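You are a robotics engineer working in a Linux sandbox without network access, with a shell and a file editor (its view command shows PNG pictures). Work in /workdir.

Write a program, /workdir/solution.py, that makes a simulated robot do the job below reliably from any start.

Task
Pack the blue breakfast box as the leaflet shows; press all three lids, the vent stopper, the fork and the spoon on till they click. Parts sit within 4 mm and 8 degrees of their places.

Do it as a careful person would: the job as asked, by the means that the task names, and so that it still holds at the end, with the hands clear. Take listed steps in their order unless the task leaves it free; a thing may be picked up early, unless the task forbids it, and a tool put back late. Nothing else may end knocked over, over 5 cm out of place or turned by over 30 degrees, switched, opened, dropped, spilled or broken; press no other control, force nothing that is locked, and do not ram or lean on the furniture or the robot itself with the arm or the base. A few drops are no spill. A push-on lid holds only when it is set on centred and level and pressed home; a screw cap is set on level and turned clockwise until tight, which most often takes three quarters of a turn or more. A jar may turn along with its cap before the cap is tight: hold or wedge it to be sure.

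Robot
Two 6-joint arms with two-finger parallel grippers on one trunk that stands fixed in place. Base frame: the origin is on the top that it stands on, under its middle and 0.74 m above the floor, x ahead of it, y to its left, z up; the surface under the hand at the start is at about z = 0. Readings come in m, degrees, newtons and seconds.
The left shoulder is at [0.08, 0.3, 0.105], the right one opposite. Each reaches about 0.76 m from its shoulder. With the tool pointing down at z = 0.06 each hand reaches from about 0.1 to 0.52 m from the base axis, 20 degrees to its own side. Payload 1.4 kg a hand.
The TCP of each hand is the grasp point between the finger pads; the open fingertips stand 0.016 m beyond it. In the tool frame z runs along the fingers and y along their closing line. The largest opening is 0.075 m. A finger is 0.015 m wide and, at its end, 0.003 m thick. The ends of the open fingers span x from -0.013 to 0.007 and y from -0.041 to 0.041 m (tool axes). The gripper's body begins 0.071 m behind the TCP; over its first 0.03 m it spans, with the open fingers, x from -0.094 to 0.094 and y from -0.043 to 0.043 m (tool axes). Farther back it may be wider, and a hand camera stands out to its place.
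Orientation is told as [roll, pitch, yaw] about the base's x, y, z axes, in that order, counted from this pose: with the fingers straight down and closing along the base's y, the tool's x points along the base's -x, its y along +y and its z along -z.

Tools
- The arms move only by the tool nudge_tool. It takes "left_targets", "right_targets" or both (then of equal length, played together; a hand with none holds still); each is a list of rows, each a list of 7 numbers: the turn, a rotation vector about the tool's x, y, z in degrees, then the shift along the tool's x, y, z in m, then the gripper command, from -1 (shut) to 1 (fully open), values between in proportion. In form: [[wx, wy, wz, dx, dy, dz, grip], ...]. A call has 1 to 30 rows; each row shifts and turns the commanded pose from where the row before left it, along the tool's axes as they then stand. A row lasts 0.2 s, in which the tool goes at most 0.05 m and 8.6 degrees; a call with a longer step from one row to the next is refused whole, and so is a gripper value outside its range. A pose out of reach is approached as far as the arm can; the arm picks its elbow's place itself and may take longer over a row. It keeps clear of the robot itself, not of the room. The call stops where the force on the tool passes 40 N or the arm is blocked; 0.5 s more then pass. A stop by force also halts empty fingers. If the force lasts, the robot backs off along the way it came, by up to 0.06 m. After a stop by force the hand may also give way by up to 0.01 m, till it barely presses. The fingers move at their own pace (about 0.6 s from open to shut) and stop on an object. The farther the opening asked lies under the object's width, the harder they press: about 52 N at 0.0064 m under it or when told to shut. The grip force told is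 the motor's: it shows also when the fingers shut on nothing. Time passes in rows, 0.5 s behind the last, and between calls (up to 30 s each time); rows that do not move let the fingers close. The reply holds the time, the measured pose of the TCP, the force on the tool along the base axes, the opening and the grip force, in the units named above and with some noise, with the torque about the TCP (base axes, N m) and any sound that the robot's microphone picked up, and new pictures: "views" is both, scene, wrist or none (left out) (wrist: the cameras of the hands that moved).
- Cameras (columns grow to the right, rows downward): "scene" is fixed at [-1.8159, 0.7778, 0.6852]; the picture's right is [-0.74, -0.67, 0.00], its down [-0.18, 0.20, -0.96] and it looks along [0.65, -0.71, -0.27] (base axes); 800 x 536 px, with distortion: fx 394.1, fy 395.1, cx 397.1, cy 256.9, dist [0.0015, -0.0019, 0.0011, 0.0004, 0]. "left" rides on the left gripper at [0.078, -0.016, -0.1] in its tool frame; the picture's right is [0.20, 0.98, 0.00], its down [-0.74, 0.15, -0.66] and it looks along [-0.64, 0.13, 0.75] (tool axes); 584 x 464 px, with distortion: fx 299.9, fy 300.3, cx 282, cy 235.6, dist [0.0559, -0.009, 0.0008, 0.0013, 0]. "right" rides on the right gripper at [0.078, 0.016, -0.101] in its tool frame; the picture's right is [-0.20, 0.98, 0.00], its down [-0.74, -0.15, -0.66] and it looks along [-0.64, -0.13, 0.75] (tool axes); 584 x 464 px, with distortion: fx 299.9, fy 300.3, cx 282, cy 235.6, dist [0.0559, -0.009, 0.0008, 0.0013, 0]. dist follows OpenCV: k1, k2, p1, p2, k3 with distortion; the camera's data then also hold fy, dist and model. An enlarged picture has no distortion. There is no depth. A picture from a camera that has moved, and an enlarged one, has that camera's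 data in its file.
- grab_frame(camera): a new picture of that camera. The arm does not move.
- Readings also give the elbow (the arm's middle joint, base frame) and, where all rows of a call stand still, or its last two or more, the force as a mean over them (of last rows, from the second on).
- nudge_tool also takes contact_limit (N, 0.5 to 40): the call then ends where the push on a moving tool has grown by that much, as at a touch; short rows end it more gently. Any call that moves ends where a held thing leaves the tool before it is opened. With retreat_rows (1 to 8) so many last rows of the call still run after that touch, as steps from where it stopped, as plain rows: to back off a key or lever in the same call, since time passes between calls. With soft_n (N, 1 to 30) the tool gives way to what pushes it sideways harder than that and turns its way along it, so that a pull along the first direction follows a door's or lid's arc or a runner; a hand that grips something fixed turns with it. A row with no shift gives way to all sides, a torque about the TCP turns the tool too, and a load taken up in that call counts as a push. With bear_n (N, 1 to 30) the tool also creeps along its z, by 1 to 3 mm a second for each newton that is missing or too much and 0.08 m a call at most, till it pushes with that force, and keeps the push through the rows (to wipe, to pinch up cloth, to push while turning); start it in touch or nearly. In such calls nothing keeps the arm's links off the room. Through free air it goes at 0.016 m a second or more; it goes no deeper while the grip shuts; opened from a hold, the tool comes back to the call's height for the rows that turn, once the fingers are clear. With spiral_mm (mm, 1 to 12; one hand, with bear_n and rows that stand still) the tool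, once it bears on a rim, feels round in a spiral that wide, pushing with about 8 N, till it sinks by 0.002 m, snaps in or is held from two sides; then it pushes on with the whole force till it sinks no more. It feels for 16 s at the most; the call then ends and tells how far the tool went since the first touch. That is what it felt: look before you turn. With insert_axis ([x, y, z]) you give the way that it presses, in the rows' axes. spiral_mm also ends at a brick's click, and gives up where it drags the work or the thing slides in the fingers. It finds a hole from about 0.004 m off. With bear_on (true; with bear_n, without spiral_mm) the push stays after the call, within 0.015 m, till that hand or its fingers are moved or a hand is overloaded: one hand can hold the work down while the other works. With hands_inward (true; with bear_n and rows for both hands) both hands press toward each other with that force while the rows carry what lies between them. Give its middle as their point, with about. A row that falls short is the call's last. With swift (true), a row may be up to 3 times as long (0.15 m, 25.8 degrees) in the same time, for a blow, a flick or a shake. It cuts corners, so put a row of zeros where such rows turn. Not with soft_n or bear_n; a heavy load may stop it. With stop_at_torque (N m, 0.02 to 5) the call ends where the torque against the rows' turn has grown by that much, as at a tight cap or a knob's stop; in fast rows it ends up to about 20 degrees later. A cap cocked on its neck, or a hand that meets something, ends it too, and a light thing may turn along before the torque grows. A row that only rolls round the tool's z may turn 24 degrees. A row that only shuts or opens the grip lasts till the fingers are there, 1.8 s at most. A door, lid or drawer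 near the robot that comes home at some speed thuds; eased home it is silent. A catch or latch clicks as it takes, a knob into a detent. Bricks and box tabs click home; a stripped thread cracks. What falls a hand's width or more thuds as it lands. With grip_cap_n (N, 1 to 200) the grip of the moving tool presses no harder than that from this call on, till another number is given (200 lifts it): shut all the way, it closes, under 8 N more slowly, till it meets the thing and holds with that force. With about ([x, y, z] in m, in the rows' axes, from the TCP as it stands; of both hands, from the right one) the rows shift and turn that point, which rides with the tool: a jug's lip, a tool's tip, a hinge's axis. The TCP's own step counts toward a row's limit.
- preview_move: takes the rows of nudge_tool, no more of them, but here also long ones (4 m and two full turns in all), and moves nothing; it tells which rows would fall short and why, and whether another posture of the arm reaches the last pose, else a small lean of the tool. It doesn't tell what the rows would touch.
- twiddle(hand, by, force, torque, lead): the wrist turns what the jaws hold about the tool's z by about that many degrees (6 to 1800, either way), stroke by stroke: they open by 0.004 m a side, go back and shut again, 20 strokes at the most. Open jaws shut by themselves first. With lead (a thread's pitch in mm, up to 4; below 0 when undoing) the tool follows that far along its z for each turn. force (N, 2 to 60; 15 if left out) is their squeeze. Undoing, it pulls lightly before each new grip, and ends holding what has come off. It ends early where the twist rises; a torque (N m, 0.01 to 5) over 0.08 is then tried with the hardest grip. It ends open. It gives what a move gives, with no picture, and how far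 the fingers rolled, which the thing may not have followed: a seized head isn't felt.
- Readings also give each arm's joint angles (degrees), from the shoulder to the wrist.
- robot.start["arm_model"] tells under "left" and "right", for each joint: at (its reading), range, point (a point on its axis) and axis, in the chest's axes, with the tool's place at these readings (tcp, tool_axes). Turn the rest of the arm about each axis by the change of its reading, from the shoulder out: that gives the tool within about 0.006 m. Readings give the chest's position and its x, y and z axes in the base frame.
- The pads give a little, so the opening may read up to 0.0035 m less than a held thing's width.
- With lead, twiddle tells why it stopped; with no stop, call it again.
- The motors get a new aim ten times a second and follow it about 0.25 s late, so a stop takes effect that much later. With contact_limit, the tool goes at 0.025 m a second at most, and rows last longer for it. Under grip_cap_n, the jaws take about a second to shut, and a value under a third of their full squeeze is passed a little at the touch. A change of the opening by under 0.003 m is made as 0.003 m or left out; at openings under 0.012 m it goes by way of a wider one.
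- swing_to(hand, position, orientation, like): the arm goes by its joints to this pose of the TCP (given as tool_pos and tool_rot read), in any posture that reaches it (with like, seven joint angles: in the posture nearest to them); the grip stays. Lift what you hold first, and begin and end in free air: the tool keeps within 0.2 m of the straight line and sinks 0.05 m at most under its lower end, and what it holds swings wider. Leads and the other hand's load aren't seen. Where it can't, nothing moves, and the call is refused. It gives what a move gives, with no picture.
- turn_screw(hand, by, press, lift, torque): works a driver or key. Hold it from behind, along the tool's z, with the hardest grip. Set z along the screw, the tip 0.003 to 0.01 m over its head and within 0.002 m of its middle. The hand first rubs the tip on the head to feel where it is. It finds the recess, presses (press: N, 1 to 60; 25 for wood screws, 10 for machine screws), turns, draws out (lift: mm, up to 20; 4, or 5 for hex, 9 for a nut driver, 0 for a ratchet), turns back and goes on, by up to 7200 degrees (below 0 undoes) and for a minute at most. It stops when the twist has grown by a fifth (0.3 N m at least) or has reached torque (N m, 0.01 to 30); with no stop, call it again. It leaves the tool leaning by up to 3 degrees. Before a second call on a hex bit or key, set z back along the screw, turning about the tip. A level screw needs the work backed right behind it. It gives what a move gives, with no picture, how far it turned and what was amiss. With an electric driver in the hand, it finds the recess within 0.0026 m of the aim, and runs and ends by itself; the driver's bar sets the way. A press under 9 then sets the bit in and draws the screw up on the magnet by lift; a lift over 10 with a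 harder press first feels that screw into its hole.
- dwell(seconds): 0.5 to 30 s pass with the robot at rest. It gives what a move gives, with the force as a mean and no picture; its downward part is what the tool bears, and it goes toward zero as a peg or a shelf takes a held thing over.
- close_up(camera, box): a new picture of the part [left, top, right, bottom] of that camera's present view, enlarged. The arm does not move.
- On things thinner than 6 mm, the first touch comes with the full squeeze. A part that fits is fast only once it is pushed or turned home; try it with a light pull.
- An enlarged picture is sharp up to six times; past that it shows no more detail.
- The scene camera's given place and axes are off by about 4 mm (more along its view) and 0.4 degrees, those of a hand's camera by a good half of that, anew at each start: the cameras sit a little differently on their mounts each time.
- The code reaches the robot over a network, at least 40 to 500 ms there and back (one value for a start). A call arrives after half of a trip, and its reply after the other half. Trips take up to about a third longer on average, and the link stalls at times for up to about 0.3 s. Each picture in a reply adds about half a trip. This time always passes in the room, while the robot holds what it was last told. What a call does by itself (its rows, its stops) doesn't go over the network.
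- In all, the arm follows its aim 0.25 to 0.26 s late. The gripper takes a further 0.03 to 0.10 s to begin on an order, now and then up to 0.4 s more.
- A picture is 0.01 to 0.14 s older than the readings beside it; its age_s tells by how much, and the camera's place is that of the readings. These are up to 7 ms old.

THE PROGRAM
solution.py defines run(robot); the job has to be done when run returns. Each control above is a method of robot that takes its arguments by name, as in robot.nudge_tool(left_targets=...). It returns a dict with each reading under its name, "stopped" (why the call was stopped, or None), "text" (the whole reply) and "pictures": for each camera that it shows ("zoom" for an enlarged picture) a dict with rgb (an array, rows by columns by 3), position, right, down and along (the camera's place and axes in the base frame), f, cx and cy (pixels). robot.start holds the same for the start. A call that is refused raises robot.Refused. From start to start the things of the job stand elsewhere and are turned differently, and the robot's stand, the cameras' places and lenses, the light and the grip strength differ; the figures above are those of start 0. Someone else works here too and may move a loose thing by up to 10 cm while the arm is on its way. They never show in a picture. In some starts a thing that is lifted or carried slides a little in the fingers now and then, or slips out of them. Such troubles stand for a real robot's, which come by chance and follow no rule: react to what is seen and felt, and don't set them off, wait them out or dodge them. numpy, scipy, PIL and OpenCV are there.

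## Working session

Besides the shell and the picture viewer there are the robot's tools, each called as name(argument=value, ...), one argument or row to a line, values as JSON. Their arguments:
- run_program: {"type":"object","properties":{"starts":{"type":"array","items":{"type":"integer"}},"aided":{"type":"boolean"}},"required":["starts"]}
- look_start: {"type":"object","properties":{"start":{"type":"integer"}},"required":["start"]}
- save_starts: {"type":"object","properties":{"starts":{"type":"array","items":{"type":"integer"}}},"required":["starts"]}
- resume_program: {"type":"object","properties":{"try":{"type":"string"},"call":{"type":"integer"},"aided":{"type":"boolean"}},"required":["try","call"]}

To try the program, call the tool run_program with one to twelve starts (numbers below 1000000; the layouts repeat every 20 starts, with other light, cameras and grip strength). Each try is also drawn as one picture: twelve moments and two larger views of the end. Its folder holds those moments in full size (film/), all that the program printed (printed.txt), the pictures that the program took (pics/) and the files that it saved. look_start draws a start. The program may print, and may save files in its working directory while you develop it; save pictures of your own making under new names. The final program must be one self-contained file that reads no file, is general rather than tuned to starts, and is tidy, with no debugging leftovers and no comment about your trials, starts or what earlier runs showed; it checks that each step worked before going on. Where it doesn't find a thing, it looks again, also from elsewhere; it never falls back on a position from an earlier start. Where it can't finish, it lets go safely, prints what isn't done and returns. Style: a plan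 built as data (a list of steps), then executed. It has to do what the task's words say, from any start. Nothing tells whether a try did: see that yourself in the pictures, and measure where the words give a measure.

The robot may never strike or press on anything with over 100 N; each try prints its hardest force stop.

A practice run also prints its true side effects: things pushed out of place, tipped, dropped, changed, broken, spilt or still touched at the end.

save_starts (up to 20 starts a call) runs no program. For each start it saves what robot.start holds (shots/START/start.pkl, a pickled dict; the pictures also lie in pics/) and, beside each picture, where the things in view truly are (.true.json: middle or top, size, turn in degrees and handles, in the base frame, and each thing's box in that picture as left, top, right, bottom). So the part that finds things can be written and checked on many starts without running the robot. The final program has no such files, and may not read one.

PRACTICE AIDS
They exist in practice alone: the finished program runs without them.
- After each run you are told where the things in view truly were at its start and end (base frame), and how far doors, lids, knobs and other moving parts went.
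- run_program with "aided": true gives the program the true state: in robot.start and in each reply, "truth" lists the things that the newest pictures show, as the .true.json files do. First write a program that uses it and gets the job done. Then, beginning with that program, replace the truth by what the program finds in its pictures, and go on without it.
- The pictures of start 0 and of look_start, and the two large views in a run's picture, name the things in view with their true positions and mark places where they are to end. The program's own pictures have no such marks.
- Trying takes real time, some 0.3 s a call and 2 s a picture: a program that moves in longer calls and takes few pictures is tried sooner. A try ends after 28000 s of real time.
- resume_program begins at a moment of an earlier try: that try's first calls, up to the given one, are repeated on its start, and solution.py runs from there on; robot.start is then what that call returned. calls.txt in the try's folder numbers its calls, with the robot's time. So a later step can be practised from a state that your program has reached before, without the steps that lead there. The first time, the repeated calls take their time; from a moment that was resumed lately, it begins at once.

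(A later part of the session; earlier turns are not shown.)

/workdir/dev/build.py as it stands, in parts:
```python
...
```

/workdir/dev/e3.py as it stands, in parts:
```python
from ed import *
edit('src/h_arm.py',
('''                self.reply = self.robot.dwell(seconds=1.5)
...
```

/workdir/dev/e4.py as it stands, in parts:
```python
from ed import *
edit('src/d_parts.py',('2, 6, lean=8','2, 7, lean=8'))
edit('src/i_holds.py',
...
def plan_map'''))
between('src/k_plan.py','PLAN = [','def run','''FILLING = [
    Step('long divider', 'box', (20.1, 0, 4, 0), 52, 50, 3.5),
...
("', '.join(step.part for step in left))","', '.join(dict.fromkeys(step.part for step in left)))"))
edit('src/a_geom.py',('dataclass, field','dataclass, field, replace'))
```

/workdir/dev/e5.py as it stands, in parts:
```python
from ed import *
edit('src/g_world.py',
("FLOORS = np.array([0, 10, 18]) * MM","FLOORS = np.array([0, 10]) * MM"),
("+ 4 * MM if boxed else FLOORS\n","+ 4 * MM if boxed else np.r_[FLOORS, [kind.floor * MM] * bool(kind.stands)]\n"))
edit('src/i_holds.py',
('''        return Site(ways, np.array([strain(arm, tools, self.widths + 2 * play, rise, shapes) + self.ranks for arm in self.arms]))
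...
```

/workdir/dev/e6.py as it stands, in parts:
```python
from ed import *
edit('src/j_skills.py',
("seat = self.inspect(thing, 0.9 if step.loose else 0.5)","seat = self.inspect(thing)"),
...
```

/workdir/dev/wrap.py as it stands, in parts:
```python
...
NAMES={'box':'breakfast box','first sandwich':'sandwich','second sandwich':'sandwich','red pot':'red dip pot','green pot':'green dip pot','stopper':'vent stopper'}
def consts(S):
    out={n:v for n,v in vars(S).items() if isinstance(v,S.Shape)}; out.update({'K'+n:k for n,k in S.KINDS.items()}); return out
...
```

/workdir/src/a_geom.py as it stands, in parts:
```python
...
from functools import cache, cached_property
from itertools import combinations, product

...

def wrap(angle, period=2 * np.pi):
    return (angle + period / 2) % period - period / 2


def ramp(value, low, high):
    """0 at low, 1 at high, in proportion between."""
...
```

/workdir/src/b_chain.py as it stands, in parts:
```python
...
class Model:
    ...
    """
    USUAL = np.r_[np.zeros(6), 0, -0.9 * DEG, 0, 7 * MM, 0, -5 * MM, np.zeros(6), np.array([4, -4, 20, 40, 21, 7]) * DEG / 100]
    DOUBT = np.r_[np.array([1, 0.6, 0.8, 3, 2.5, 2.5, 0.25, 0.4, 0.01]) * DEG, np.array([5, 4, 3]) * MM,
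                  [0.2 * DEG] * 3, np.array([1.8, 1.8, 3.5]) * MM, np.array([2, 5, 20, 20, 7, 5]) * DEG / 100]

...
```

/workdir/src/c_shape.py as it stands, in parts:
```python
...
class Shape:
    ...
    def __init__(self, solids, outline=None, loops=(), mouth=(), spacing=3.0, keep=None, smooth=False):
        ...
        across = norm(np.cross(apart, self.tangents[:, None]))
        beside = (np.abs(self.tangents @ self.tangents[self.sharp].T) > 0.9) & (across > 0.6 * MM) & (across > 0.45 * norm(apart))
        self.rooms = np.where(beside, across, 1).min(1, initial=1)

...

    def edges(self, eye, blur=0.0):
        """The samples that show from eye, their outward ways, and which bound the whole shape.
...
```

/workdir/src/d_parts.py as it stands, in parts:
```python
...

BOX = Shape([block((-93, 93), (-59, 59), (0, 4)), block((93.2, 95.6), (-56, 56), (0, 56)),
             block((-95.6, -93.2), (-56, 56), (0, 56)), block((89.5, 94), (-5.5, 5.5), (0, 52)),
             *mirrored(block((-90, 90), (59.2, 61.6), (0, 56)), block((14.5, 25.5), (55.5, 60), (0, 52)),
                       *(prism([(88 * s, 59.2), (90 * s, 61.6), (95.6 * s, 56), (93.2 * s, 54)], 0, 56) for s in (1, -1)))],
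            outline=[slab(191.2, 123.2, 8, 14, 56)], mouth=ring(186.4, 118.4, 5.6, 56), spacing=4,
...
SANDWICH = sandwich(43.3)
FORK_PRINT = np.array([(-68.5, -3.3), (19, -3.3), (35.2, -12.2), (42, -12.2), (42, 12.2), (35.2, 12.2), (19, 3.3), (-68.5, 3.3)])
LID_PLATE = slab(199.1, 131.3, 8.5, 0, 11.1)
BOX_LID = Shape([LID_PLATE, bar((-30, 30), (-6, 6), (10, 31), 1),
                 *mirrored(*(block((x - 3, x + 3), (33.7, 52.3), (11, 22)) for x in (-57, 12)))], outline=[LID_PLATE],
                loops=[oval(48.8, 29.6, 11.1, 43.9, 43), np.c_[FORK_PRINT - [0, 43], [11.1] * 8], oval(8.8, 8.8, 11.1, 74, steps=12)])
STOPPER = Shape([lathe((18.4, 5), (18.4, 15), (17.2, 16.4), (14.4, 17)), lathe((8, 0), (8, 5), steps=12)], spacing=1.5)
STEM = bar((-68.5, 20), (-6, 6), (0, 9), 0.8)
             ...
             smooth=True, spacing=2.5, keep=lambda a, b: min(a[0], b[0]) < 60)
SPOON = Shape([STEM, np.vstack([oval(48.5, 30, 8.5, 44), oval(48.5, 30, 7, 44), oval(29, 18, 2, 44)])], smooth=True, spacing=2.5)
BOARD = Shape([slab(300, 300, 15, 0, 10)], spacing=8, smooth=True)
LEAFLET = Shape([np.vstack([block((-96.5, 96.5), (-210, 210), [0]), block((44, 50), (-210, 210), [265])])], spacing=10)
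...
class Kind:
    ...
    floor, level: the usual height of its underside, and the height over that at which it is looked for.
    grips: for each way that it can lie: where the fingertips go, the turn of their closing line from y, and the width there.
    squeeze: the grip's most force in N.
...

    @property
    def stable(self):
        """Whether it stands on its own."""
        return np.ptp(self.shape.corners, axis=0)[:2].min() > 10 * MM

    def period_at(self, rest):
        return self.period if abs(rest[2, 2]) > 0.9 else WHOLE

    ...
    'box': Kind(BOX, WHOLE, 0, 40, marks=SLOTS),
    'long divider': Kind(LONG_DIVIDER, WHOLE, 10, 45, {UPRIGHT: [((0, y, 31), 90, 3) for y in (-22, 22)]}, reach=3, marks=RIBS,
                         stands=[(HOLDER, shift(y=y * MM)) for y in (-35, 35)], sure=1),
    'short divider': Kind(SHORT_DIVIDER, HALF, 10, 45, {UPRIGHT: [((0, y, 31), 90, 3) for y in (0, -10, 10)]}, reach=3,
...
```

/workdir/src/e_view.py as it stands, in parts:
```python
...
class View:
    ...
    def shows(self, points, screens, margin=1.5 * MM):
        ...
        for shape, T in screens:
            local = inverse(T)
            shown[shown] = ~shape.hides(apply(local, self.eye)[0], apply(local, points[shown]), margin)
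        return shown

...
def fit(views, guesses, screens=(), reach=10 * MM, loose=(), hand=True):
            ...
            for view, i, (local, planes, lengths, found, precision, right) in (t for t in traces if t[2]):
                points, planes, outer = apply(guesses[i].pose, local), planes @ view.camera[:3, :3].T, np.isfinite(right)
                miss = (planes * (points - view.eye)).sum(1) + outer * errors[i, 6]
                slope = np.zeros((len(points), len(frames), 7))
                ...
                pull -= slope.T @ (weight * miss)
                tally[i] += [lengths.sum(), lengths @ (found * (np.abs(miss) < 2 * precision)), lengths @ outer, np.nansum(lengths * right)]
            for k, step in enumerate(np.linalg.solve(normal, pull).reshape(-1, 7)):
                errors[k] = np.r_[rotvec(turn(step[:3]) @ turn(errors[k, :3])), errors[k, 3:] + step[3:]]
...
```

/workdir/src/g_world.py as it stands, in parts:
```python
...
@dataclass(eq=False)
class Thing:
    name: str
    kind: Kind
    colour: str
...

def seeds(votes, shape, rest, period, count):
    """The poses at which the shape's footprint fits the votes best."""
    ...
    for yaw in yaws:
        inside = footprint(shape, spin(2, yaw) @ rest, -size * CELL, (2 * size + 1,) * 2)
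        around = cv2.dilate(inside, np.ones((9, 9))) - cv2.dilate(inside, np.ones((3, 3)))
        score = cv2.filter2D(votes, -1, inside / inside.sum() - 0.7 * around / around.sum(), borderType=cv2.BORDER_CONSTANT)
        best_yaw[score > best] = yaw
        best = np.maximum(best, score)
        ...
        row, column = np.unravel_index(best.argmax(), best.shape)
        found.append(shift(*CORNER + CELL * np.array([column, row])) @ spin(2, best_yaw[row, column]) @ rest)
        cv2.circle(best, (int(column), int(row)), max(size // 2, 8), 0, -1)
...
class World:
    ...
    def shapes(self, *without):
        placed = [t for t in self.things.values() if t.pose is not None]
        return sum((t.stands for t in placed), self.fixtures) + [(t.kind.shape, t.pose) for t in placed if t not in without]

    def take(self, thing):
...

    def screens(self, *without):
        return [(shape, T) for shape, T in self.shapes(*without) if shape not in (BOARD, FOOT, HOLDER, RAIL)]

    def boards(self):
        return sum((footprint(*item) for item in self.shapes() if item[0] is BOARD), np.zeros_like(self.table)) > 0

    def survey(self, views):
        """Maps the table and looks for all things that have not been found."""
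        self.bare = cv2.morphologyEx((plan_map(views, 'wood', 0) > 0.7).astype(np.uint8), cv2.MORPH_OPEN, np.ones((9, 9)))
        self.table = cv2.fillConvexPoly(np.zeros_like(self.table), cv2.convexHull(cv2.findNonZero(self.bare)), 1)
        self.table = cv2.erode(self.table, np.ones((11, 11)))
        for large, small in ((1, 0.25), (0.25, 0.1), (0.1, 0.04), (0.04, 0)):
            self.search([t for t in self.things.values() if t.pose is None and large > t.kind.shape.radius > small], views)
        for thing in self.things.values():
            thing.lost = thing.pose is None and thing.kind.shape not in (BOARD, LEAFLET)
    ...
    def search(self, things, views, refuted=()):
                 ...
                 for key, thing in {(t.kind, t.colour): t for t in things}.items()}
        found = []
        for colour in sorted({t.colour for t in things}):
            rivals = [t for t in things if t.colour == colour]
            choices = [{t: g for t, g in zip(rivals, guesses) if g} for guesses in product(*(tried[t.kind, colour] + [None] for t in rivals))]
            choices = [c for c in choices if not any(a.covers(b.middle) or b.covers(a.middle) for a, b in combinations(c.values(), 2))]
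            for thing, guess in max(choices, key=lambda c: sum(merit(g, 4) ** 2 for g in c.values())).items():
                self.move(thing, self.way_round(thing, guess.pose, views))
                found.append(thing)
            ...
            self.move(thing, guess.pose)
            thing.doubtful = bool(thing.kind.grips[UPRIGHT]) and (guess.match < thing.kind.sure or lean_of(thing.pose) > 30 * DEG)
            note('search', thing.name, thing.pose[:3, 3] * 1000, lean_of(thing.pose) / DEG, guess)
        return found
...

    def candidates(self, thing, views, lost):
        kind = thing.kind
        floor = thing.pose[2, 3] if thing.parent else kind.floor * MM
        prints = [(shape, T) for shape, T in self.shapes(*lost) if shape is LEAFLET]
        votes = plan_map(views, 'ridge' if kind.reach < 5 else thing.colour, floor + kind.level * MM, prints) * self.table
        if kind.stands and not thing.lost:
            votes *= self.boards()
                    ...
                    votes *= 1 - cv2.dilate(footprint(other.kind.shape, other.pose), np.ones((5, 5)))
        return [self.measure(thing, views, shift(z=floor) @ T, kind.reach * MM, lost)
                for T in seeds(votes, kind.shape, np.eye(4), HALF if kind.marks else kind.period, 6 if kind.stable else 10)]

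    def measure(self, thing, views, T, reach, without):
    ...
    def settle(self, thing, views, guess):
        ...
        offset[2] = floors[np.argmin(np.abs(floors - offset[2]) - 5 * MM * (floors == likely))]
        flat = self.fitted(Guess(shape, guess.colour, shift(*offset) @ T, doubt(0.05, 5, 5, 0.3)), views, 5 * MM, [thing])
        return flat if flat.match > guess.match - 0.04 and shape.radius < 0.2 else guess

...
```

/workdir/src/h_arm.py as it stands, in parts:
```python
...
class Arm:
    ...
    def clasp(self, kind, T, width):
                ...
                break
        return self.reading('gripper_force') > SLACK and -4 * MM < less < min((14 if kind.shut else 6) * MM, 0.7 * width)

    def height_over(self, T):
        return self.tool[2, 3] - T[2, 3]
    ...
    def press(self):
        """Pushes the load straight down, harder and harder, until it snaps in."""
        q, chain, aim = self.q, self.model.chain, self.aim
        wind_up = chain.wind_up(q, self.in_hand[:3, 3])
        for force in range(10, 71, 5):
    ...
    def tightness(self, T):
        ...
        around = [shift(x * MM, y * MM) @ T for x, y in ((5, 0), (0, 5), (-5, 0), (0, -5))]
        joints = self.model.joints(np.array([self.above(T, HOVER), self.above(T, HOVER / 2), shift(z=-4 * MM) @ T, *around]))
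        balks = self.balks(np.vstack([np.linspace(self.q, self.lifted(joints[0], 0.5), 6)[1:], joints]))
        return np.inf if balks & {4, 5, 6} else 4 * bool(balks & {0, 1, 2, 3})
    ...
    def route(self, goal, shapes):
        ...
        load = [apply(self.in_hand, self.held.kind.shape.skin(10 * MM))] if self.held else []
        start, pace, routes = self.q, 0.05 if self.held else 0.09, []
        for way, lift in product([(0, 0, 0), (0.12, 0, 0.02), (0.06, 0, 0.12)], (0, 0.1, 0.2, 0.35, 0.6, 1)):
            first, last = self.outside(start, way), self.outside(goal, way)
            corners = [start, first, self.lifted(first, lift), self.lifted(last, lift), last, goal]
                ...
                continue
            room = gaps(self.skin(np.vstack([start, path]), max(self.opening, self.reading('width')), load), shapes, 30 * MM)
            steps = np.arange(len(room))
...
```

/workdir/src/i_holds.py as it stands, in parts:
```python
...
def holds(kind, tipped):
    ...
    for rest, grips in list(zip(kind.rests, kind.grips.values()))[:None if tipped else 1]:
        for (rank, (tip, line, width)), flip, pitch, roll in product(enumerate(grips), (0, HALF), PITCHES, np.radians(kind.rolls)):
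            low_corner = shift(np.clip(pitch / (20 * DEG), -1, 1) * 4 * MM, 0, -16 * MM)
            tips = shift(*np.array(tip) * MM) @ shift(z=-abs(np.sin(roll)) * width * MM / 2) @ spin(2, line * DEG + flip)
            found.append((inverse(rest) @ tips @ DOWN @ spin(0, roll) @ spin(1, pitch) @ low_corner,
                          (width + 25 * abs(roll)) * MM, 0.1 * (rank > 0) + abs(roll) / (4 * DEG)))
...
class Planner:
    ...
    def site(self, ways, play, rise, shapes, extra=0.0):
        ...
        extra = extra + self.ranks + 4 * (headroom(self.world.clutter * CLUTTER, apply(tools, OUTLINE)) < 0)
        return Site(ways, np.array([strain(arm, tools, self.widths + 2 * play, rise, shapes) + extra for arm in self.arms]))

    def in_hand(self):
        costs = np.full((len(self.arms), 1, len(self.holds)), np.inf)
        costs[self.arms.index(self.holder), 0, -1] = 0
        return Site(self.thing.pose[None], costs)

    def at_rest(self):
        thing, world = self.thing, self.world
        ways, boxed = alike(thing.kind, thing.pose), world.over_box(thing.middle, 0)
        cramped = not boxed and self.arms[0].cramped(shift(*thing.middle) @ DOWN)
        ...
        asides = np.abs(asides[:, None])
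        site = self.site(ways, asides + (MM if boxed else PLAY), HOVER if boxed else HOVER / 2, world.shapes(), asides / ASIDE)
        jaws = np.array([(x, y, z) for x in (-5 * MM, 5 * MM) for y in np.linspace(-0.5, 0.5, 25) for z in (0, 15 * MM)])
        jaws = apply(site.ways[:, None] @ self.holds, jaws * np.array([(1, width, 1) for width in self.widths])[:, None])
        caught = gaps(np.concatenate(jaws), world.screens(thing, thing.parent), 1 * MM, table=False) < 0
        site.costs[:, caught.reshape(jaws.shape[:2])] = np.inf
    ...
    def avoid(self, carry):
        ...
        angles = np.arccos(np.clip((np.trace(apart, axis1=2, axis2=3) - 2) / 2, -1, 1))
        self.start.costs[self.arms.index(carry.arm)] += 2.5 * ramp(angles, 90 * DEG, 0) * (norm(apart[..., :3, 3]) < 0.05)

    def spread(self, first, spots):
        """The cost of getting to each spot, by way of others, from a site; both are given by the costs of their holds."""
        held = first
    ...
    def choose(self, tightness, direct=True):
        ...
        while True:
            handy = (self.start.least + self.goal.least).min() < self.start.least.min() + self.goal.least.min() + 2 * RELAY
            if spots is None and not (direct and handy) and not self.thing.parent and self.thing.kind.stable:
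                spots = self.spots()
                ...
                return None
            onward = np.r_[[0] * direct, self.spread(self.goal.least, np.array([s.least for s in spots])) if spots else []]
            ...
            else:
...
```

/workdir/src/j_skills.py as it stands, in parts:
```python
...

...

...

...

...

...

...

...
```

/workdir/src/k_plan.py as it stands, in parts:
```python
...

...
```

```bash
cd /workdir; cat dev/rec.py; ./py - <<'EOF'
from ed import edit
edit('src/a_geom.py',('''def wrap(angle, period=2 * np.pi):
    return (angle + period / 2) % period - period / 2


''',''))
edit('src/b_chain.py',('''    USUAL = np.r_[np.zeros(6), 0, -0.9 * DEG, 0, 7 * MM, 0, -5 * MM, np.zeros(6), np.array([4, -4, 20, 40, 21, 7]) * DEG / 100]
''','''    USUAL = np.r_[np.zeros(6), 0, -0.9 * DEG, 0, 7 * MM, 0, -5 * MM,
                  np.zeros(6), np.array([4, -4, 20, 40, 21, 7]) * DEG / 100]
'''))
edit('src/c_shape.py',('''        beside = (np.abs(self.tangents @ self.tangents[self.sharp].T) > 0.9) & (across > 0.6 * MM) & (across > 0.45 * norm(apart))
''','''        parallel = np.abs(self.tangents @ self.tangents[self.sharp].T) > 0.9
        beside = parallel & (across > 0.6 * MM) & (across > 0.45 * norm(apart))
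'''),
('''    def edges(self, eye, blur=0.0):''','''    def hides_at(self, T, eye, points, grow):
        """The same, with the shape at the pose T."""
        local = inverse(T)
        return self.hides(apply(local, eye)[0], apply(local, points), grow)

    def edges(self, eye, blur=0.0):'''))
edit('src/d_parts.py',
('''BOX = Shape([block''','''BOX_CORNER = np.array([(88, 59.2), (90, 61.6), (95.6, 56), (93.2, 54)])
BOX = Shape([block'''),
('''*(prism([(88 * s, 59.2), (90 * s, 61.6), (95.6 * s, 56), (93.2 * s, 54)], 0, 56) for s in (1, -1)))],''','''prism(BOX_CORNER, 0, 56), prism(BOX_CORNER * [-1, 1], 0, 56))],'''),
('''(42, -12.2), (42, 12.2), (35.2, 12.2), (19, 3.3), (-68.5, 3.3)])''','''(42, -12.2),
                       (42, 12.2), (35.2, 12.2), (19, 3.3), (-68.5, 3.3)])'''),
('''[11.1] * 8], oval(8.8''','''[11.1] * 8],
                       oval(8.8'''),
('''oval(29, 18, 2, 44)])], smooth=True, spacing=2.5)''','''oval(29, 18, 2, 44)])],
              smooth=True, spacing=2.5)'''),
('''    grips: for each way that it can lie: where the fingertips go, the turn of their closing line from y, and the width there.''',
 '''    grips: for each way that it can lie: the fingertips' place, their closing line's turn from y, and the width there.'''),
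('''{UPRIGHT: [((0, y, 31), 90, 3) for y in (-22, 22)]}, reach=3, marks=RIBS,
                         stands=[(HOLDER, shift(y=y * MM)) for y in (-35, 35)], sure=1),''',
 '''{UPRIGHT: [((0, y, 31), 90, 3) for y in (-22, 22)]}, reach=3,
                         marks=RIBS, stands=[(HOLDER, shift(y=y * MM)) for y in (-35, 35)], sure=1),'''),
('''    def period_at(self, rest):
''','''    @property
    def portable(self):
        return bool(self.grips[UPRIGHT])

    def period_at(self, rest):
        """The turn about the vertical after which it is the same, when it lies in this way."""
'''))
edit('src/e_view.py',
('''            local = inverse(T)
            shown[shown] = ~shape.hides(apply(local, self.eye)[0], apply(local, points[shown]), margin)
''','''            shown[shown] = ~shape.hides_at(T, self.eye, points[shown], margin)
'''),
('''                points, planes, outer = apply(guesses[i].pose, local), planes @ view.camera[:3, :3].T, np.isfinite(right)
''','''                points, planes = apply(guesses[i].pose, local), planes @ view.camera[:3, :3].T
                outer = np.isfinite(right)
'''),
('''                tally[i] += [lengths.sum(), lengths @ (found * (np.abs(miss) < 2 * precision)), lengths @ outer, np.nansum(lengths * right)]
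''','''                close = np.abs(miss) < 2 * precision
                tally[i] += [lengths.sum(), lengths @ (found * close), lengths @ outer, np.nansum(lengths * right)]
'''))
edit('src/g_world.py',
('''        score = cv2.filter2D(votes, -1, inside / inside.sum() - 0.7 * around / around.sum(), borderType=cv2.BORDER_CONSTANT)
''','''        pattern = inside / inside.sum() - 0.7 * around / around.sum()
        score = cv2.filter2D(votes, -1, pattern, borderType=cv2.BORDER_CONSTANT)
'''),
('''        placed = [t for t in self.things.values() if t.pose is not None]
        return sum((t.stands for t in placed), self.fixtures) + [(t.kind.shape, t.pose) for t in placed if t not in without]
''','''        """Everything but the things given, as (shape, pose)."""
        placed = [t for t in self.things.values() if t.pose is not None]
        fixtures = sum((t.stands for t in placed), self.fixtures)
        return fixtures + [(t.kind.shape, t.pose) for t in placed if t not in without]
'''),
('''        self.bare = cv2.morphologyEx((plan_map(views, 'wood', 0) > 0.7).astype(np.uint8), cv2.MORPH_OPEN, np.ones((9, 9)))
''','''        wooden = (plan_map(views, 'wood', 0) > 0.7).astype(np.uint8)
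        self.bare = cv2.morphologyEx(wooden, cv2.MORPH_OPEN, np.ones((9, 9)))
'''),
('''            self.search([t for t in self.things.values() if t.pose is None and large > t.kind.shape.radius > small], views)
''','''            self.search([t for t in self.things.values() if large > t.kind.shape.radius > small], views)
'''),
('''"""Maps the table and looks for all things that have not been found."""''','''"""Maps the table and looks for all things, the large ones first."""'''),
('''            choices = [{t: g for t, g in zip(rivals, guesses) if g} for guesses in product(*(tried[t.kind, colour] + [None] for t in rivals))]
            choices = [c for c in choices if not any(a.covers(b.middle) or b.covers(a.middle) for a, b in combinations(c.values(), 2))]
''','''            choices = [{t: g for t, g in zip(rivals, guesses) if g}
                       for guesses in product(*(tried[t.kind, colour] + [None] for t in rivals))]
            choices = [c for c in choices if not any(a.covers(b.middle) for a, b in permutations(c.values(), 2))]
'''),
('''            thing.doubtful = bool(thing.kind.grips[UPRIGHT]) and (guess.match < thing.kind.sure or lean_of(thing.pose) > 30 * DEG)
''','''            thing.doubtful = thing.kind.portable and (guess.match < thing.kind.sure or lean_of(thing.pose) > 30 * DEG)
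'''),
('''    def candidates(self, thing, views, lost):
''','''    def candidates(self, thing, views, lost):
        """Fits a thing at each place where its colour shows and no other thing accounts for that."""
'''),
('''        votes = plan_map(views, 'ridge' if kind.reach < 5 else thing.colour, floor + kind.level * MM, prints) * self.table
''','''        colour = thing.colour if kind.stable else 'ridge'
        votes = plan_map(views, colour, floor + kind.level * MM, prints) * self.table
'''),
('''        return [self.measure(thing, views, shift(z=floor) @ T, kind.reach * MM, lost)
                for T in seeds(votes, kind.shape, np.eye(4), HALF if kind.marks else kind.period, 6 if kind.stable else 10)]
''','''        places = seeds(votes, kind.shape, HALF if kind.marks else kind.period, 6 if kind.stable else 10)
        return [self.measure(thing, views, shift(z=floor) @ T, kind.reach * MM, lost) for T in places]
'''),
('''def seeds(votes, shape, rest, period, count):''','''def seeds(votes, shape, period, count):'''),
('''footprint(shape, spin(2, yaw) @ rest, -size''','''footprint(shape, spin(2, yaw), -size'''),
(''' @ spin(2, best_yaw[row, column]) @ rest)''',''' @ spin(2, best_yaw[row, column]))'''),
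('''        kind = thing.kind
        starts, unsure = [thing.pose], [t for t in self.things.values() if t is thing or t.doubtful and t.kind.grips[UPRIGHT]]
''','''        kind, starts = thing.kind, [thing.pose]
        unsure = [t for t in self.things.values() if t is thing or t.doubtful and t.kind.portable]
'''),
('''        flat = self.fitted(Guess(shape, guess.colour, shift(*offset) @ T, doubt(0.05, 5, 5, 0.3)), views, 5 * MM, [thing])
''','''        flat = Guess(shape, guess.colour, shift(*offset) @ T, doubt(0.05, 5, 5, 0.3))
        self.fitted(flat, views, 5 * MM, [thing])
'''),
('''    def screens(self, *without):
''','''    def screens(self, *without):
        """The shapes that may hide something."""
'''),
('''    def boards(self):
''','''    def boards(self):
        """The cells that the boards cover."""
'''),
('''class Thing:
''','''class Thing:
    """A thing on the table. It is lost if it has to be looked for, and doubtful if it needs a closer look."""
'''))
edit('src/a_geom.py',('import combinations, product','import combinations, permutations, product'))
edit('src/h_arm.py',
('''        return self.reading('gripper_force') > SLACK and -4 * MM < less < min((14 if kind.shut else 6) * MM, 0.7 * width)
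''','''        most = min((14 if kind.shut else 6) * MM, 0.7 * width)
        return self.reading('gripper_force') > SLACK and -4 * MM < less < most
'''),
('''        try:
            short = re.search(r'short: row ([\\d, ]+)', self.robot.preview_move(**{self.hand + '_targets': rows})['text'])
        except self.robot.Refused:
            return set()
''','''        try:
            preview = self.robot.preview_move(**{self.hand + '_targets': rows})
        except self.robot.Refused:
            return set()
        short = re.search(r'short: row ([\\d, ]+)', preview['text'])
'''),
('''        joints = self.model.joints(np.array([self.above(T, HOVER), self.above(T, HOVER / 2), shift(z=-4 * MM) @ T, *around]))
''','''        descent = [self.above(T, HOVER), self.above(T, HOVER / 2), shift(z=-4 * MM) @ T]
        joints = self.model.joints(np.array(descent + around))
'''),
('''        start, pace, routes = self.q, 0.05 if self.held else 0.09, []
''','''        start, pace, routes = self.q, 0.05 if self.held else 0.09, []
        opening = max(self.opening, self.reading('width'))
'''),
('''self.skin(np.vstack([start, path]), max(self.opening, self.reading('width')), load)''','''self.skin(np.vstack([start, path]), opening, load)'''),
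('''        q, chain, aim = self.q, self.model.chain, self.aim
''','''        q, chain = self.q, self.model.chain
'''))
edit('src/i_holds.py',
('''        for (rank, (tip, line, width)), flip, pitch, roll in product(enumerate(grips), (0, HALF), PITCHES, np.radians(kind.rolls)):
''','''        for (rank, (tip, line, width)), flip, pitch, roll in product(enumerate(grips), (0, HALF), PITCHES, rolls):
'''),
('''    found = []
    for rest, grips''','''    found, rolls = [], np.radians(kind.rolls)
    for rest, grips'''),
('''            tips = shift(*np.array(tip) * MM) @ shift(z=-abs(np.sin(roll)) * width * MM / 2) @ spin(2, line * DEG + flip)
''','''            deeper = shift(z=-abs(np.sin(roll)) * width * MM / 2)
            tips = shift(*np.array(tip) * MM) @ deeper @ spin(2, line * DEG + flip)
'''),
('''        return Site(ways, np.array([strain(arm, tools, self.widths + 2 * play, rise, shapes) + extra for arm in self.arms]))
''','''        costs = [strain(arm, tools, self.widths + 2 * play, rise, shapes) + extra for arm in self.arms]
        return Site(ways, np.array(costs))
'''),
('''        site = self.site(ways, asides + (MM if boxed else PLAY), HOVER if boxed else HOVER / 2, world.shapes(), asides / ASIDE)
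        jaws = np.array([(x, y, z) for x in (-5 * MM, 5 * MM) for y in np.linspace(-0.5, 0.5, 25) for z in (0, 15 * MM)])
        jaws = apply(site.ways[:, None] @ self.holds, jaws * np.array([(1, width, 1) for width in self.widths])[:, None])
''','''        play, rise = (MM, HOVER) if boxed else (PLAY, HOVER / 2)
        site = self.site(ways, asides + play, rise, world.shapes(), asides / ASIDE)
        jaws = np.array([block((-5 * MM, 5 * MM), np.linspace(-0.5, 0.5, 25) * w, (0, 15 * MM)) for w in self.widths])
        jaws = apply(site.ways[:, None] @ self.holds, jaws)
'''),
('''    def at_rest(self):
''','''    def at_rest(self):
        """The site where the part lies; holds that would catch another thing between the fingers are ruled out."""
'''),
('''    def in_hand(self):
''','''    def in_hand(self):
        """The site of a part that is held, with no hold but the present one."""
'''),
('''        self.start.costs[self.arms.index(carry.arm)] += 2.5 * ramp(angles, 90 * DEG, 0) * (norm(apart[..., :3, 3]) < 0.05)
''','''        near = norm(apart[..., :3, 3]) < 0.05
        self.start.costs[self.arms.index(carry.arm)] += 2.5 * ramp(angles, 90 * DEG, 0) * near
'''),
('''"""The cost of getting to each spot, by way of others, from a site; both are given by the costs of their holds."""''',
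 '''"""The cost of getting from a site to each spot, by way of others; all are given by the costs of their holds."""'''),
('''            handy = (self.start.least + self.goal.least).min() < self.start.least.min() + self.goal.least.min() + 2 * RELAY
''','''            first, last = self.start.least, self.goal.least
            handy = (first + last).min() < first.min() + last.min() + 2 * RELAY
'''),
('''self.spread(self.goal.least, np.array([s.least for s in spots])) if spots else []]
            totals = np.array([self.start.least + end.least''','''self.spread(last, np.array([s.least for s in spots])) if spots else []]
            totals = np.array([first + end.least'''),
('''self.widths[hold], poses[1], ends[end] is not self.goal)''','''self.widths[hold],
                             poses[1], ends[end] is not self.goal)'''))
edit('src/j_skills.py',
('''"""Up to three postures from which the arm's camera sees the point at about this slant and distance, best first."""''',
 '''"""Up to three postures, best first, in which the camera sees the point at about this slant and distance."""'''),
('''        cost += 12 * ramp(cdist(cameras[:, :3, 3], [apply(T, shape.middle)[0] for shape, T in other]).min(1), 0.28, 0.15)
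''','''        middles = [apply(T, shape.middle)[0] for shape, T in other]
        cost += 12 * ramp(cdist(cameras[:, :3, 3], middles).min(1), 0.28, 0.15)
'''),
('''        return Guess(thing.kind.shape, self.world.tint(thing, thing.pose), thing.pose, doubt(4 if tilted else 0.3, slack, slack, 1))
''','''        colour = self.world.tint(thing, thing.pose)
        return Guess(thing.kind.shape, colour, thing.pose, doubt(4 if tilted else 0.3, slack, slack, 1))
'''),
('''any(shape.hides(apply(inverse(T), eye)[0], apply(inverse(T), thing.middle), 5 * MM)[0] for shape, T in screens)''',
 '''any(shape.hides_at(T, eye, thing.middle, 5 * MM)[0] for shape, T in screens)'''),
('''        rounds = [(arms[0], last)] + [(arm, None) for arm in arms] + [
            (arm, np.array([x, y * MIRROR[arm.hand][0], 0.02])) for arm in arms for x, y in product((0.15, 0.4), (0.05, 0.45))]
''','''        rounds = [(arms[0], last)] + [(arm, None) for arm in arms]
        rounds += [(arm, point * [1, MIRROR[arm.hand][0], 1]) for arm in arms for point in QUARTERS]
'''),
('''PARK = np.radians''','''QUARTERS = block((0.15, 0.4), (0.05, 0.45), [0.02])
PARK = np.radians'''),
('''thing.doubtful = len(before) == 1 and bool(thing.kind.grips[UPRIGHT])''','''thing.doubtful = alone and thing.kind.portable'''),
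('''                before = [(t, t.pose) for t in self.world.family(thing)]
''','''                before, alone = thing.pose, len(self.world.family(thing)) == 1
'''),
('''thing.pose = before[0][1]''','''thing.pose = before'''),
('''            hidden = np.any([part.hides(apply(inverse(at), eye)[0], apply(inverse(at), points), 3 * MM * (part is PALM)) for part, at in hand], axis=0)
''','''            hidden = np.any([part.hides_at(at, eye, points, 3 * MM * (part is PALM)) for part, at in hand], axis=0)
'''),
('''        for q in self.vantages(watcher, middle, (40 if shape is BOX_LID else 55) * DEG, 0.38, arm.shapes(arm.model.joints(T)), demerit)[:1]:
''','''        slant = (40 if shape is BOX_LID else 55) * DEG
        for q in self.vantages(watcher, middle, slant, 0.38, arm.shapes(arm.model.joints(T)), demerit)[:1]:
'''),
('''"""Fits the held part, along with other guesses; a part that is not free is taken to be in the hand as it was."""''',
 '''"""Fits the held part, along with other guesses; unless free, it is taken to sit in the hand as it did."""'''),
('''            slides = [Guess(held.shape, held.colour, tool @ shift(z=z * MM) @ spin(1, angle) @ arm.in_hand, unsure, tool)
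''','''            slides = [Guess(shape, held.colour, tool @ shift(z=z * MM) @ spin(1, angle) @ arm.in_hand, unsure, tool)
'''),
('''"""Brings the held part over its seat, lowers it, presses it home if it clicks, and lets go; tells whether it went in."""''',
 '''"""Lowers the held part into its seat, presses it home if it clicks, and lets go; tells whether it went in."""'''),
('''        arm = min(self.arms, key=lambda arm: norm(arm.model.chain.base - thing.middle) + norm(arm.tool[:3, 3] - thing.middle) / 4)
''','''        arm = min(self.arms, key=lambda arm: arm.reach_to(thing.middle) + norm(arm.tool[:3, 3] - thing.middle) / 4)
'''),
('''key=lambda arm: norm(arm.model.chain.base - thing.middle))''','''key=lambda arm: arm.reach_to(thing.middle))'''),
('''key=lambda arm: norm(arm.model.chain.base - last))''','''key=lambda arm: arm.reach_to(last))'''),
('''                carry = refused and held and self.plan(thing, goals, rise, failed, False) or self.plan(thing, goals, rise, failed)
''','''                carry = refused and held and self.plan(thing, goals, rise, failed, direct=False)
                carry = carry or self.plan(thing, goals, rise, failed)
'''),
('''class Packer:

''','''class Packer:
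    """Carries out the steps with both arms."""

'''),
('''    def survey(self):
''','''    def survey(self):
        """Looks over the table with each arm, calibrates the arms, and finds the things."""
'''),
('''    def plan(self, thing, goals, rise, failed, direct=True):
''','''    def plan(self, thing, goals, rise, failed, direct=True):
        """The next carry of a part, unlike those that failed; unless direct, it ends on a free spot."""
'''),
('''    def set_down(self, carry):
''','''    def set_down(self, carry):
        """Lays the held part on a free spot."""
'''))
edit('src/h_arm.py',('''    def height_over(self, T):''','''    def reach_to(self, point):
        return norm(self.model.chain.base - point)

    def height_over(self, T):'''))
edit('dev/wrap.py',('def consts(S):','def wrap(angle,period=2*np.pi): return (angle+period/2)%period-period/2\ndef consts(S):'))
s=open('/workdir/dev/wrap.py').read().replace('S.wrap(','wrap('); open('/workdir/dev/wrap.py','w').write(s)
EOF
for f in src/*.py; do awk -v f=$(basename $f) 'length>120 && !/^ *note\(/{print f":"NR": "$0}' $f; done; grep -n "wrap(" src/*.py
```

```text
"""Records the robot's replies so that a try can be replayed offline."""
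import pickle,glob,cv2,numpy as np
def strip(r):
    r=dict(r); r['pictures']={c:{k:v for k,v in p.items() if k!='rgb'} for c,p in r.get('pictures',{}).items()}; return r
class Rec:
    def __init__(s,robot):
        s._r=robot; s.Refused=robot.Refused; s.start=robot.start; s.f=open('calls.pkl','wb'); pickle.dump(strip(robot.start),s.f); s.n=0; s.npic=0; s.truth=None
    def __getattr__(s,name):
        def call(**k):
            s.n+=1
            try: r=getattr(s._r,name)(**k)
            except s.Refused as e:
                pickle.dump((name,k,str(e)),s.f); s.f.flush(); raise
            if r.get('pictures'): s.npic+=1; s.truth=r.get('truth')
            pickle.dump((name,k,strip(r)),s.f); s.f.flush(); return r
        return call
def load(run):
    out=[]
    with open(run+'/calls.pkl','rb') as f:
        try:
            while True: out.append(pickle.load(f))
        except (EOFError,pickle.UnpicklingError): pass
    files=sorted(glob.glob(run+'/pics/*_zoom.png'),key=lambda f:int(f.split('/')[-1].split('_')[0])); i=int('zoom' in out[0]['pictures'])
    for name,k,r in out[1:]:
        if isinstance(r,dict) and 'zoom' in r['pictures']:
            r['pictures']['zoom']['file']=files[i] if i<len(files) else None; i+=1
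    return out[0],out[1:]
def withrgb(r):
    r=dict(r); r['pictures']={c:dict(p,rgb=cv2.imread(p['file'])[:,:,::-1].copy()) for c,p in r['pictures'].items()}; return r
class End(BaseException): pass
class Replay:
    class Refused(Exception): pass
    def __init__(s,run,stop=None):
        s.start,s.calls=load(run); s.n=0; s.npic=0; s.stop=stop; s.truth=None; s.arms=[]
    def __getattr__(s,name):
        def call(**k):
            if s.n>=len(s.calls) or (s.stop and s.n>=s.stop): raise End()
            if name=='nudge_tool' and s.calls[s.n][0]!=name: return withrgb(dict(next(c[2] for c in s.calls[:s.n][::-1] if c[0]==name),stopped=None))
            while name=='close_up' and s.calls[s.n][0]=='nudge_tool':
                for a in s.arms: a.reply=s.calls[s.n][2]
                s.n+=1
            if name=='nudge_tool':
                for a in s.arms: a.reply=s.calls[s.n][2]
            nm,kk,r=s.calls[s.n]; s.n+=1
            if nm!=name: raise End(f'call {s.n}: {name} but recorded {nm}')
            if isinstance(r,str): raise s.Refused(r)
            if r.get('pictures'): s.npic+=1; s.truth=r.get('truth')
            return withrgb(r)
        return call
```

```bash
cd /workdir; cat > dev/same.py <<'EOF'
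"""same.py RUN [file]: runs the program (or a standalone file) against a recording and reports the first call that differs."""
from base import *
run='/workdir/runs/'+sys.argv[1]
class R(rec.Replay):
    def __getattr__(s,name):
        def call(**k):
            if s.n>=len(s.calls): raise rec.End('past the end')
            nm,kk,r=s.calls[s.n]; s.n+=1
            if nm!=name or set(k)!=set(kk) or any(not (k[x]==kk[x] if isinstance(k[x],str) else np.shape(k[x])==np.shape(kk[x]) and np.allclose(k[x],kk[x],atol=2e-3)) for x in k): raise rec.End(f'call {s.n} differs: {name} {nm}')
            if isinstance(r,str): raise s.Refused(r)
            return rec.withrgb(r)
        return call
robot=R(run)
robot.start=dict(robot.start); robot.start['pictures']={c:dict(p,rgb=np.zeros((464,584,3),np.uint8)) for c,p in robot.start['pictures'].items()}
if len(sys.argv)>2:
    import importlib.util as U; spec=U.spec_from_file_location('final_sol',sys.argv[2]); S=U.module_from_spec(spec); sys.modules['final_sol']=S; spec.loader.exec_module(S)
t=time.time()
try: S.run(robot); print(sys.argv[1],'same for all',robot.n,'of',len(robot.calls),'calls, %.0fs'%(time.time()-t))
except rec.End as e: print(sys.argv[1],e,'of',len(robot.calls))
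EOF
./py final.py /tmp/sol.py; (./py same.py 079_start217 /tmp/sol.py > /tmp/a.txt 2>&1 &); ./py same.py 079_start214 /tmp/sol.py; sleep 20; cat /tmp/a.txt; grep 'STEP stopper' runs/079_start217/log.txt runs/079_start214/log.txt
```

```text
2104 lines
079_start214 same for all 639 of 639 calls, 107s
079_start217 same for all 576 of 576 calls, 120s
runs/079_start217/log.txt:#459/121 STEP stopper
runs/079_start214/log.txt:#506/114 STEP stopper
```

```bash
cd /workdir; for r in runs/*; do [ -f $r/log.txt ] && awk -v r=${r#runs/} '/STEP/{s=$3" "$4} /hand is empty|left the tool/{print r" ["s"] "substr($0,1,110)}' $r/log.txt; done | sed 's/  */ /g' | cut -c1-150; ls runs | wc -l;  ls runs/*/log.txt | wc -l
```

```text
010_start13 [] .106 t182 l n35 [337.1 237.2 188. ] F [ 2. -1. 2.] w18.1 g0 stopped in row 6 (left hand): the held thing 
010_start13 [] #106/33 setback stopped in row 6 (left hand): the held thing left the tool; the commanded pose is now the meas
011_start2 [box lid] .394 r n20 [ 269.3 -411.7 208.1] F [ 2. -0. 1.] w0.0 g40 row 15 (right hand): the held thing left the to
011_start2 [box lid] #394/116 setback stopped in row 15 (right hand): the held thing left the tool; the commanded pose is now the m
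014_start8 [first sandwich] #229/72 setback the hand is empty
014_start8 [first sandwich] #251/78 setback the hand is empty
016_start2 [second sandwich] .273 r n1 grip=6 [165.3 9.7 42.3] F [ 0. -1. 1.] w37.0 g4 row 1 (right hand): the held thing left the t
016_start4 [second sandwich] .404 l n1 grip=6 [458.8 369.3 45.6] F [0. 1. 0.] w37.3 g5 row 1 (left hand): the held thing left the tool;
016_start5 [first sandwich] .293 r n1 grip=6 [319.2 -27.6 46.6] F [1. 0. 1.] w38.1 g3 row 1 (right hand): the held thing left the tool
016_start5 [second sandwich] .310 l n1 grip=6 [336.9 389.8 48.2] F [-0. -0. 0.] w36.4 g4 row 1 (left hand): the held thing left the to
018_start10 [second sandwich] .283 l n1 grip=6 [340.8 354.1 45.4] F [-1. -0. -0.] w36.7 g5 row 1 (left hand): the held thing left the to
018_start11 [first sandwich] .278 r n1 grip=6 [323.9 -28.2 45.7] F [4. 2. 1.] w36.8 g5 row 1 (right hand): the held thing left the tool
018_start11 [second sandwich] .294 l n1 grip=6 [275.8 370.3 43.5] F [-0. -0. -1.] w37.6 g3 row 1 (left hand): the held thing left the to
018_start12 [second sandwich] .270 l n1 grip=6 [484.4 317.8 47.9] F [ 0. -0. -1.] w37.6 g3 row 1 (left hand): the held thing left the to
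018_start12 [second sandwich] .297 l n1 grip=6 [365.9 90.6 42.1] F [ 1. -1. 1.] w36.7 g4 row 1 (left hand): the held thing left the to
018_start13 [red pot] #101/36 setback the hand is empty
018_start13 [second sandwich] .277 l n1 grip=6 [194.9 217.6 39.5] F [-0. 0. 1.] w37.4 g5 row 1 (left hand): the held thing left the to
018_start6 [first sandwich] .224 l n1 grip=6 [465.8 549.5 42.7] F [-1. 0. -0.] w37.6 g1 row 1 (left hand): the held thing left the to
018_start6 [first sandwich] #225/72 setback the hand is empty
018_start7 [second sandwich] .253 l n1 grip=6 [406.7 294.5 48.5] F [-0. 0. -0.] w36.5 g6 row 1 (left hand): the held thing left the to
018_start8 [first sandwich] .251 l n1 grip=6 [486.1 193.6 55.4] F [-4. 0. -1.] w36.7 g4 row 1 (left hand): the held thing left the to
018_start8 [first sandwich] .281 r n1 grip=6 [280.9 -31.5 44.3] F [-0. -2. -1.] w37.4 g3 row 1 (right hand): the held thing left the t
018_start8 [second sandwich] .297 l n1 grip=6 [219.1 415.3 48.5] F [0. 1. 1.] w36.5 g5 row 1 (left hand): the held thing left the tool;
018_start9 [green pot] #234/67 setback the hand is empty
019_start6 [first sandwich] #9/2 setback the hand is empty
019_start6 [first sandwich] #50/14 setback the hand is empty
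020_start14 [first sandwich] .288 l n1 grip=3.5 [257.4 289.3 49. ] F [ 1. -0. 2.] w36.1 g6 row 1 (left hand): the held thing left the 
020_start14 [second sandwich] #319/92 setback the hand is empty
020_start17 [second sandwich] .326 r n1 grip=3.5 [ 79.7 140.4 46.2] F [0. 1. 1.] w37.2 g4 row 1 (right hand): the held thing left the to
020_start18 [first sandwich] .239 l n1 grip=3.5 [468.5 380.6 46.7] F [-5. -0. -1.] w36.8 g5 row 1 (left hand): the held thing left the 
020_start19 [second sandwich] .293 l n1 grip=3.5 [268.6 380.1 49.9] F [-0. -1. 1.] w36.6 g5 row 1 (left hand): the held thing left the 
020_start9 [first sandwich] .287 l n1 grip=3.5 [340.1 306. 49.5] F [1. 0. 1.] w36.9 g4 row 1 (left hand): the held thing left the too
020_start9 [second sandwich] .318 l n1 grip=3.5 [138.6 146.9 44.6] F [1. 0. 1.] w37.2 g4 row 1 (left hand): the held thing left the too
028_start21 [second sandwich] .339 l n1 grip=3.5 [350.6 37.4 45.7] F [-1. -0. -1.] w37.4 g0 row 1 (left hand): the held thing left the 
028_start34 [second sandwich] #320/91 setback the hand is empty
028_start34 [second sandwich] .321 r n19 [ 227. -221.9 197.8] F [ 0. -1. -0.] w74.9 g0 row 4 (left hand): the held thing left the tool
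028_start34 [second sandwich] #322/91 setback stopped in row 4 (left hand): the held thing left the tool; the commanded pose is now the meas
028_start35 [first sandwich] .246 l n1 grip=3.5 [474.9 352.2 50.1] F [1. 0. 2.] w36.4 g4 row 1 (left hand): the held thing left the too
028_start36 [second sandwich] .313 l n1 grip=3.5 [409.5 217.5 47.8] F [ 0. 0. -0.] w37.0 g4 row 1 (left hand): the held thing left the 
028_start38 [first sandwich] .243 l n1 grip=3.5 [467.4 381.2 46.4] F [-1. 1. -0.] w37.3 g0 row 1 (left hand): the held thing left the 
040_start43 [green pot] #166/53 setback the hand is empty
040_start43 [green pot] #218/67 setback the hand is empty
040_start43 [second sandwich] #458/131 setback the hand is empty
040_start46 [second sandwich] #319/103 setback the hand is empty
040_start46 [second sandwich] #342/110 setback the hand is empty
041_start62 [first sandwich] #262/80 setback the hand is empty
041_start64 [first sandwich] #635/91 setback the hand is empty
041_start64 [second sandwich] #711/112 setback the hand is empty
041_start71 [first sandwich] #285/82 setback the hand is empty
041_start77 [second sandwich] #308/86 setback the hand is empty
057_start86 [second sandwich] #372/116 setback the hand is empty
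065_start126 [fork ] #462/130 setback the hand is empty
065_start127 [second sandwich] #307/91 setback the hand is empty
075_start143 [second sandwich] #393/102 setback the hand is empty
078_start206 [second sandwich] #282/88 setback the hand is empty
078_start206 [box lid] #373/111 setback the hand is empty
204
135
```

```bash
cd /workdir; ./py - <<'EOF'
from ed import edit
edit('src/k_plan.py',("    except DeadEnd as reason:","    except (DeadEnd, Setback, robot.Refused) as reason:"),
("def run(robot):\n","def run(robot):\n    \"\"\"Executes the plan, and tells what is left of it if it has to stop.\"\"\"\n"))
EOF
./py slim.py 06 2>&1 | tail -1; cp dev/stub.py solution.py
```

```text
(no output)
```

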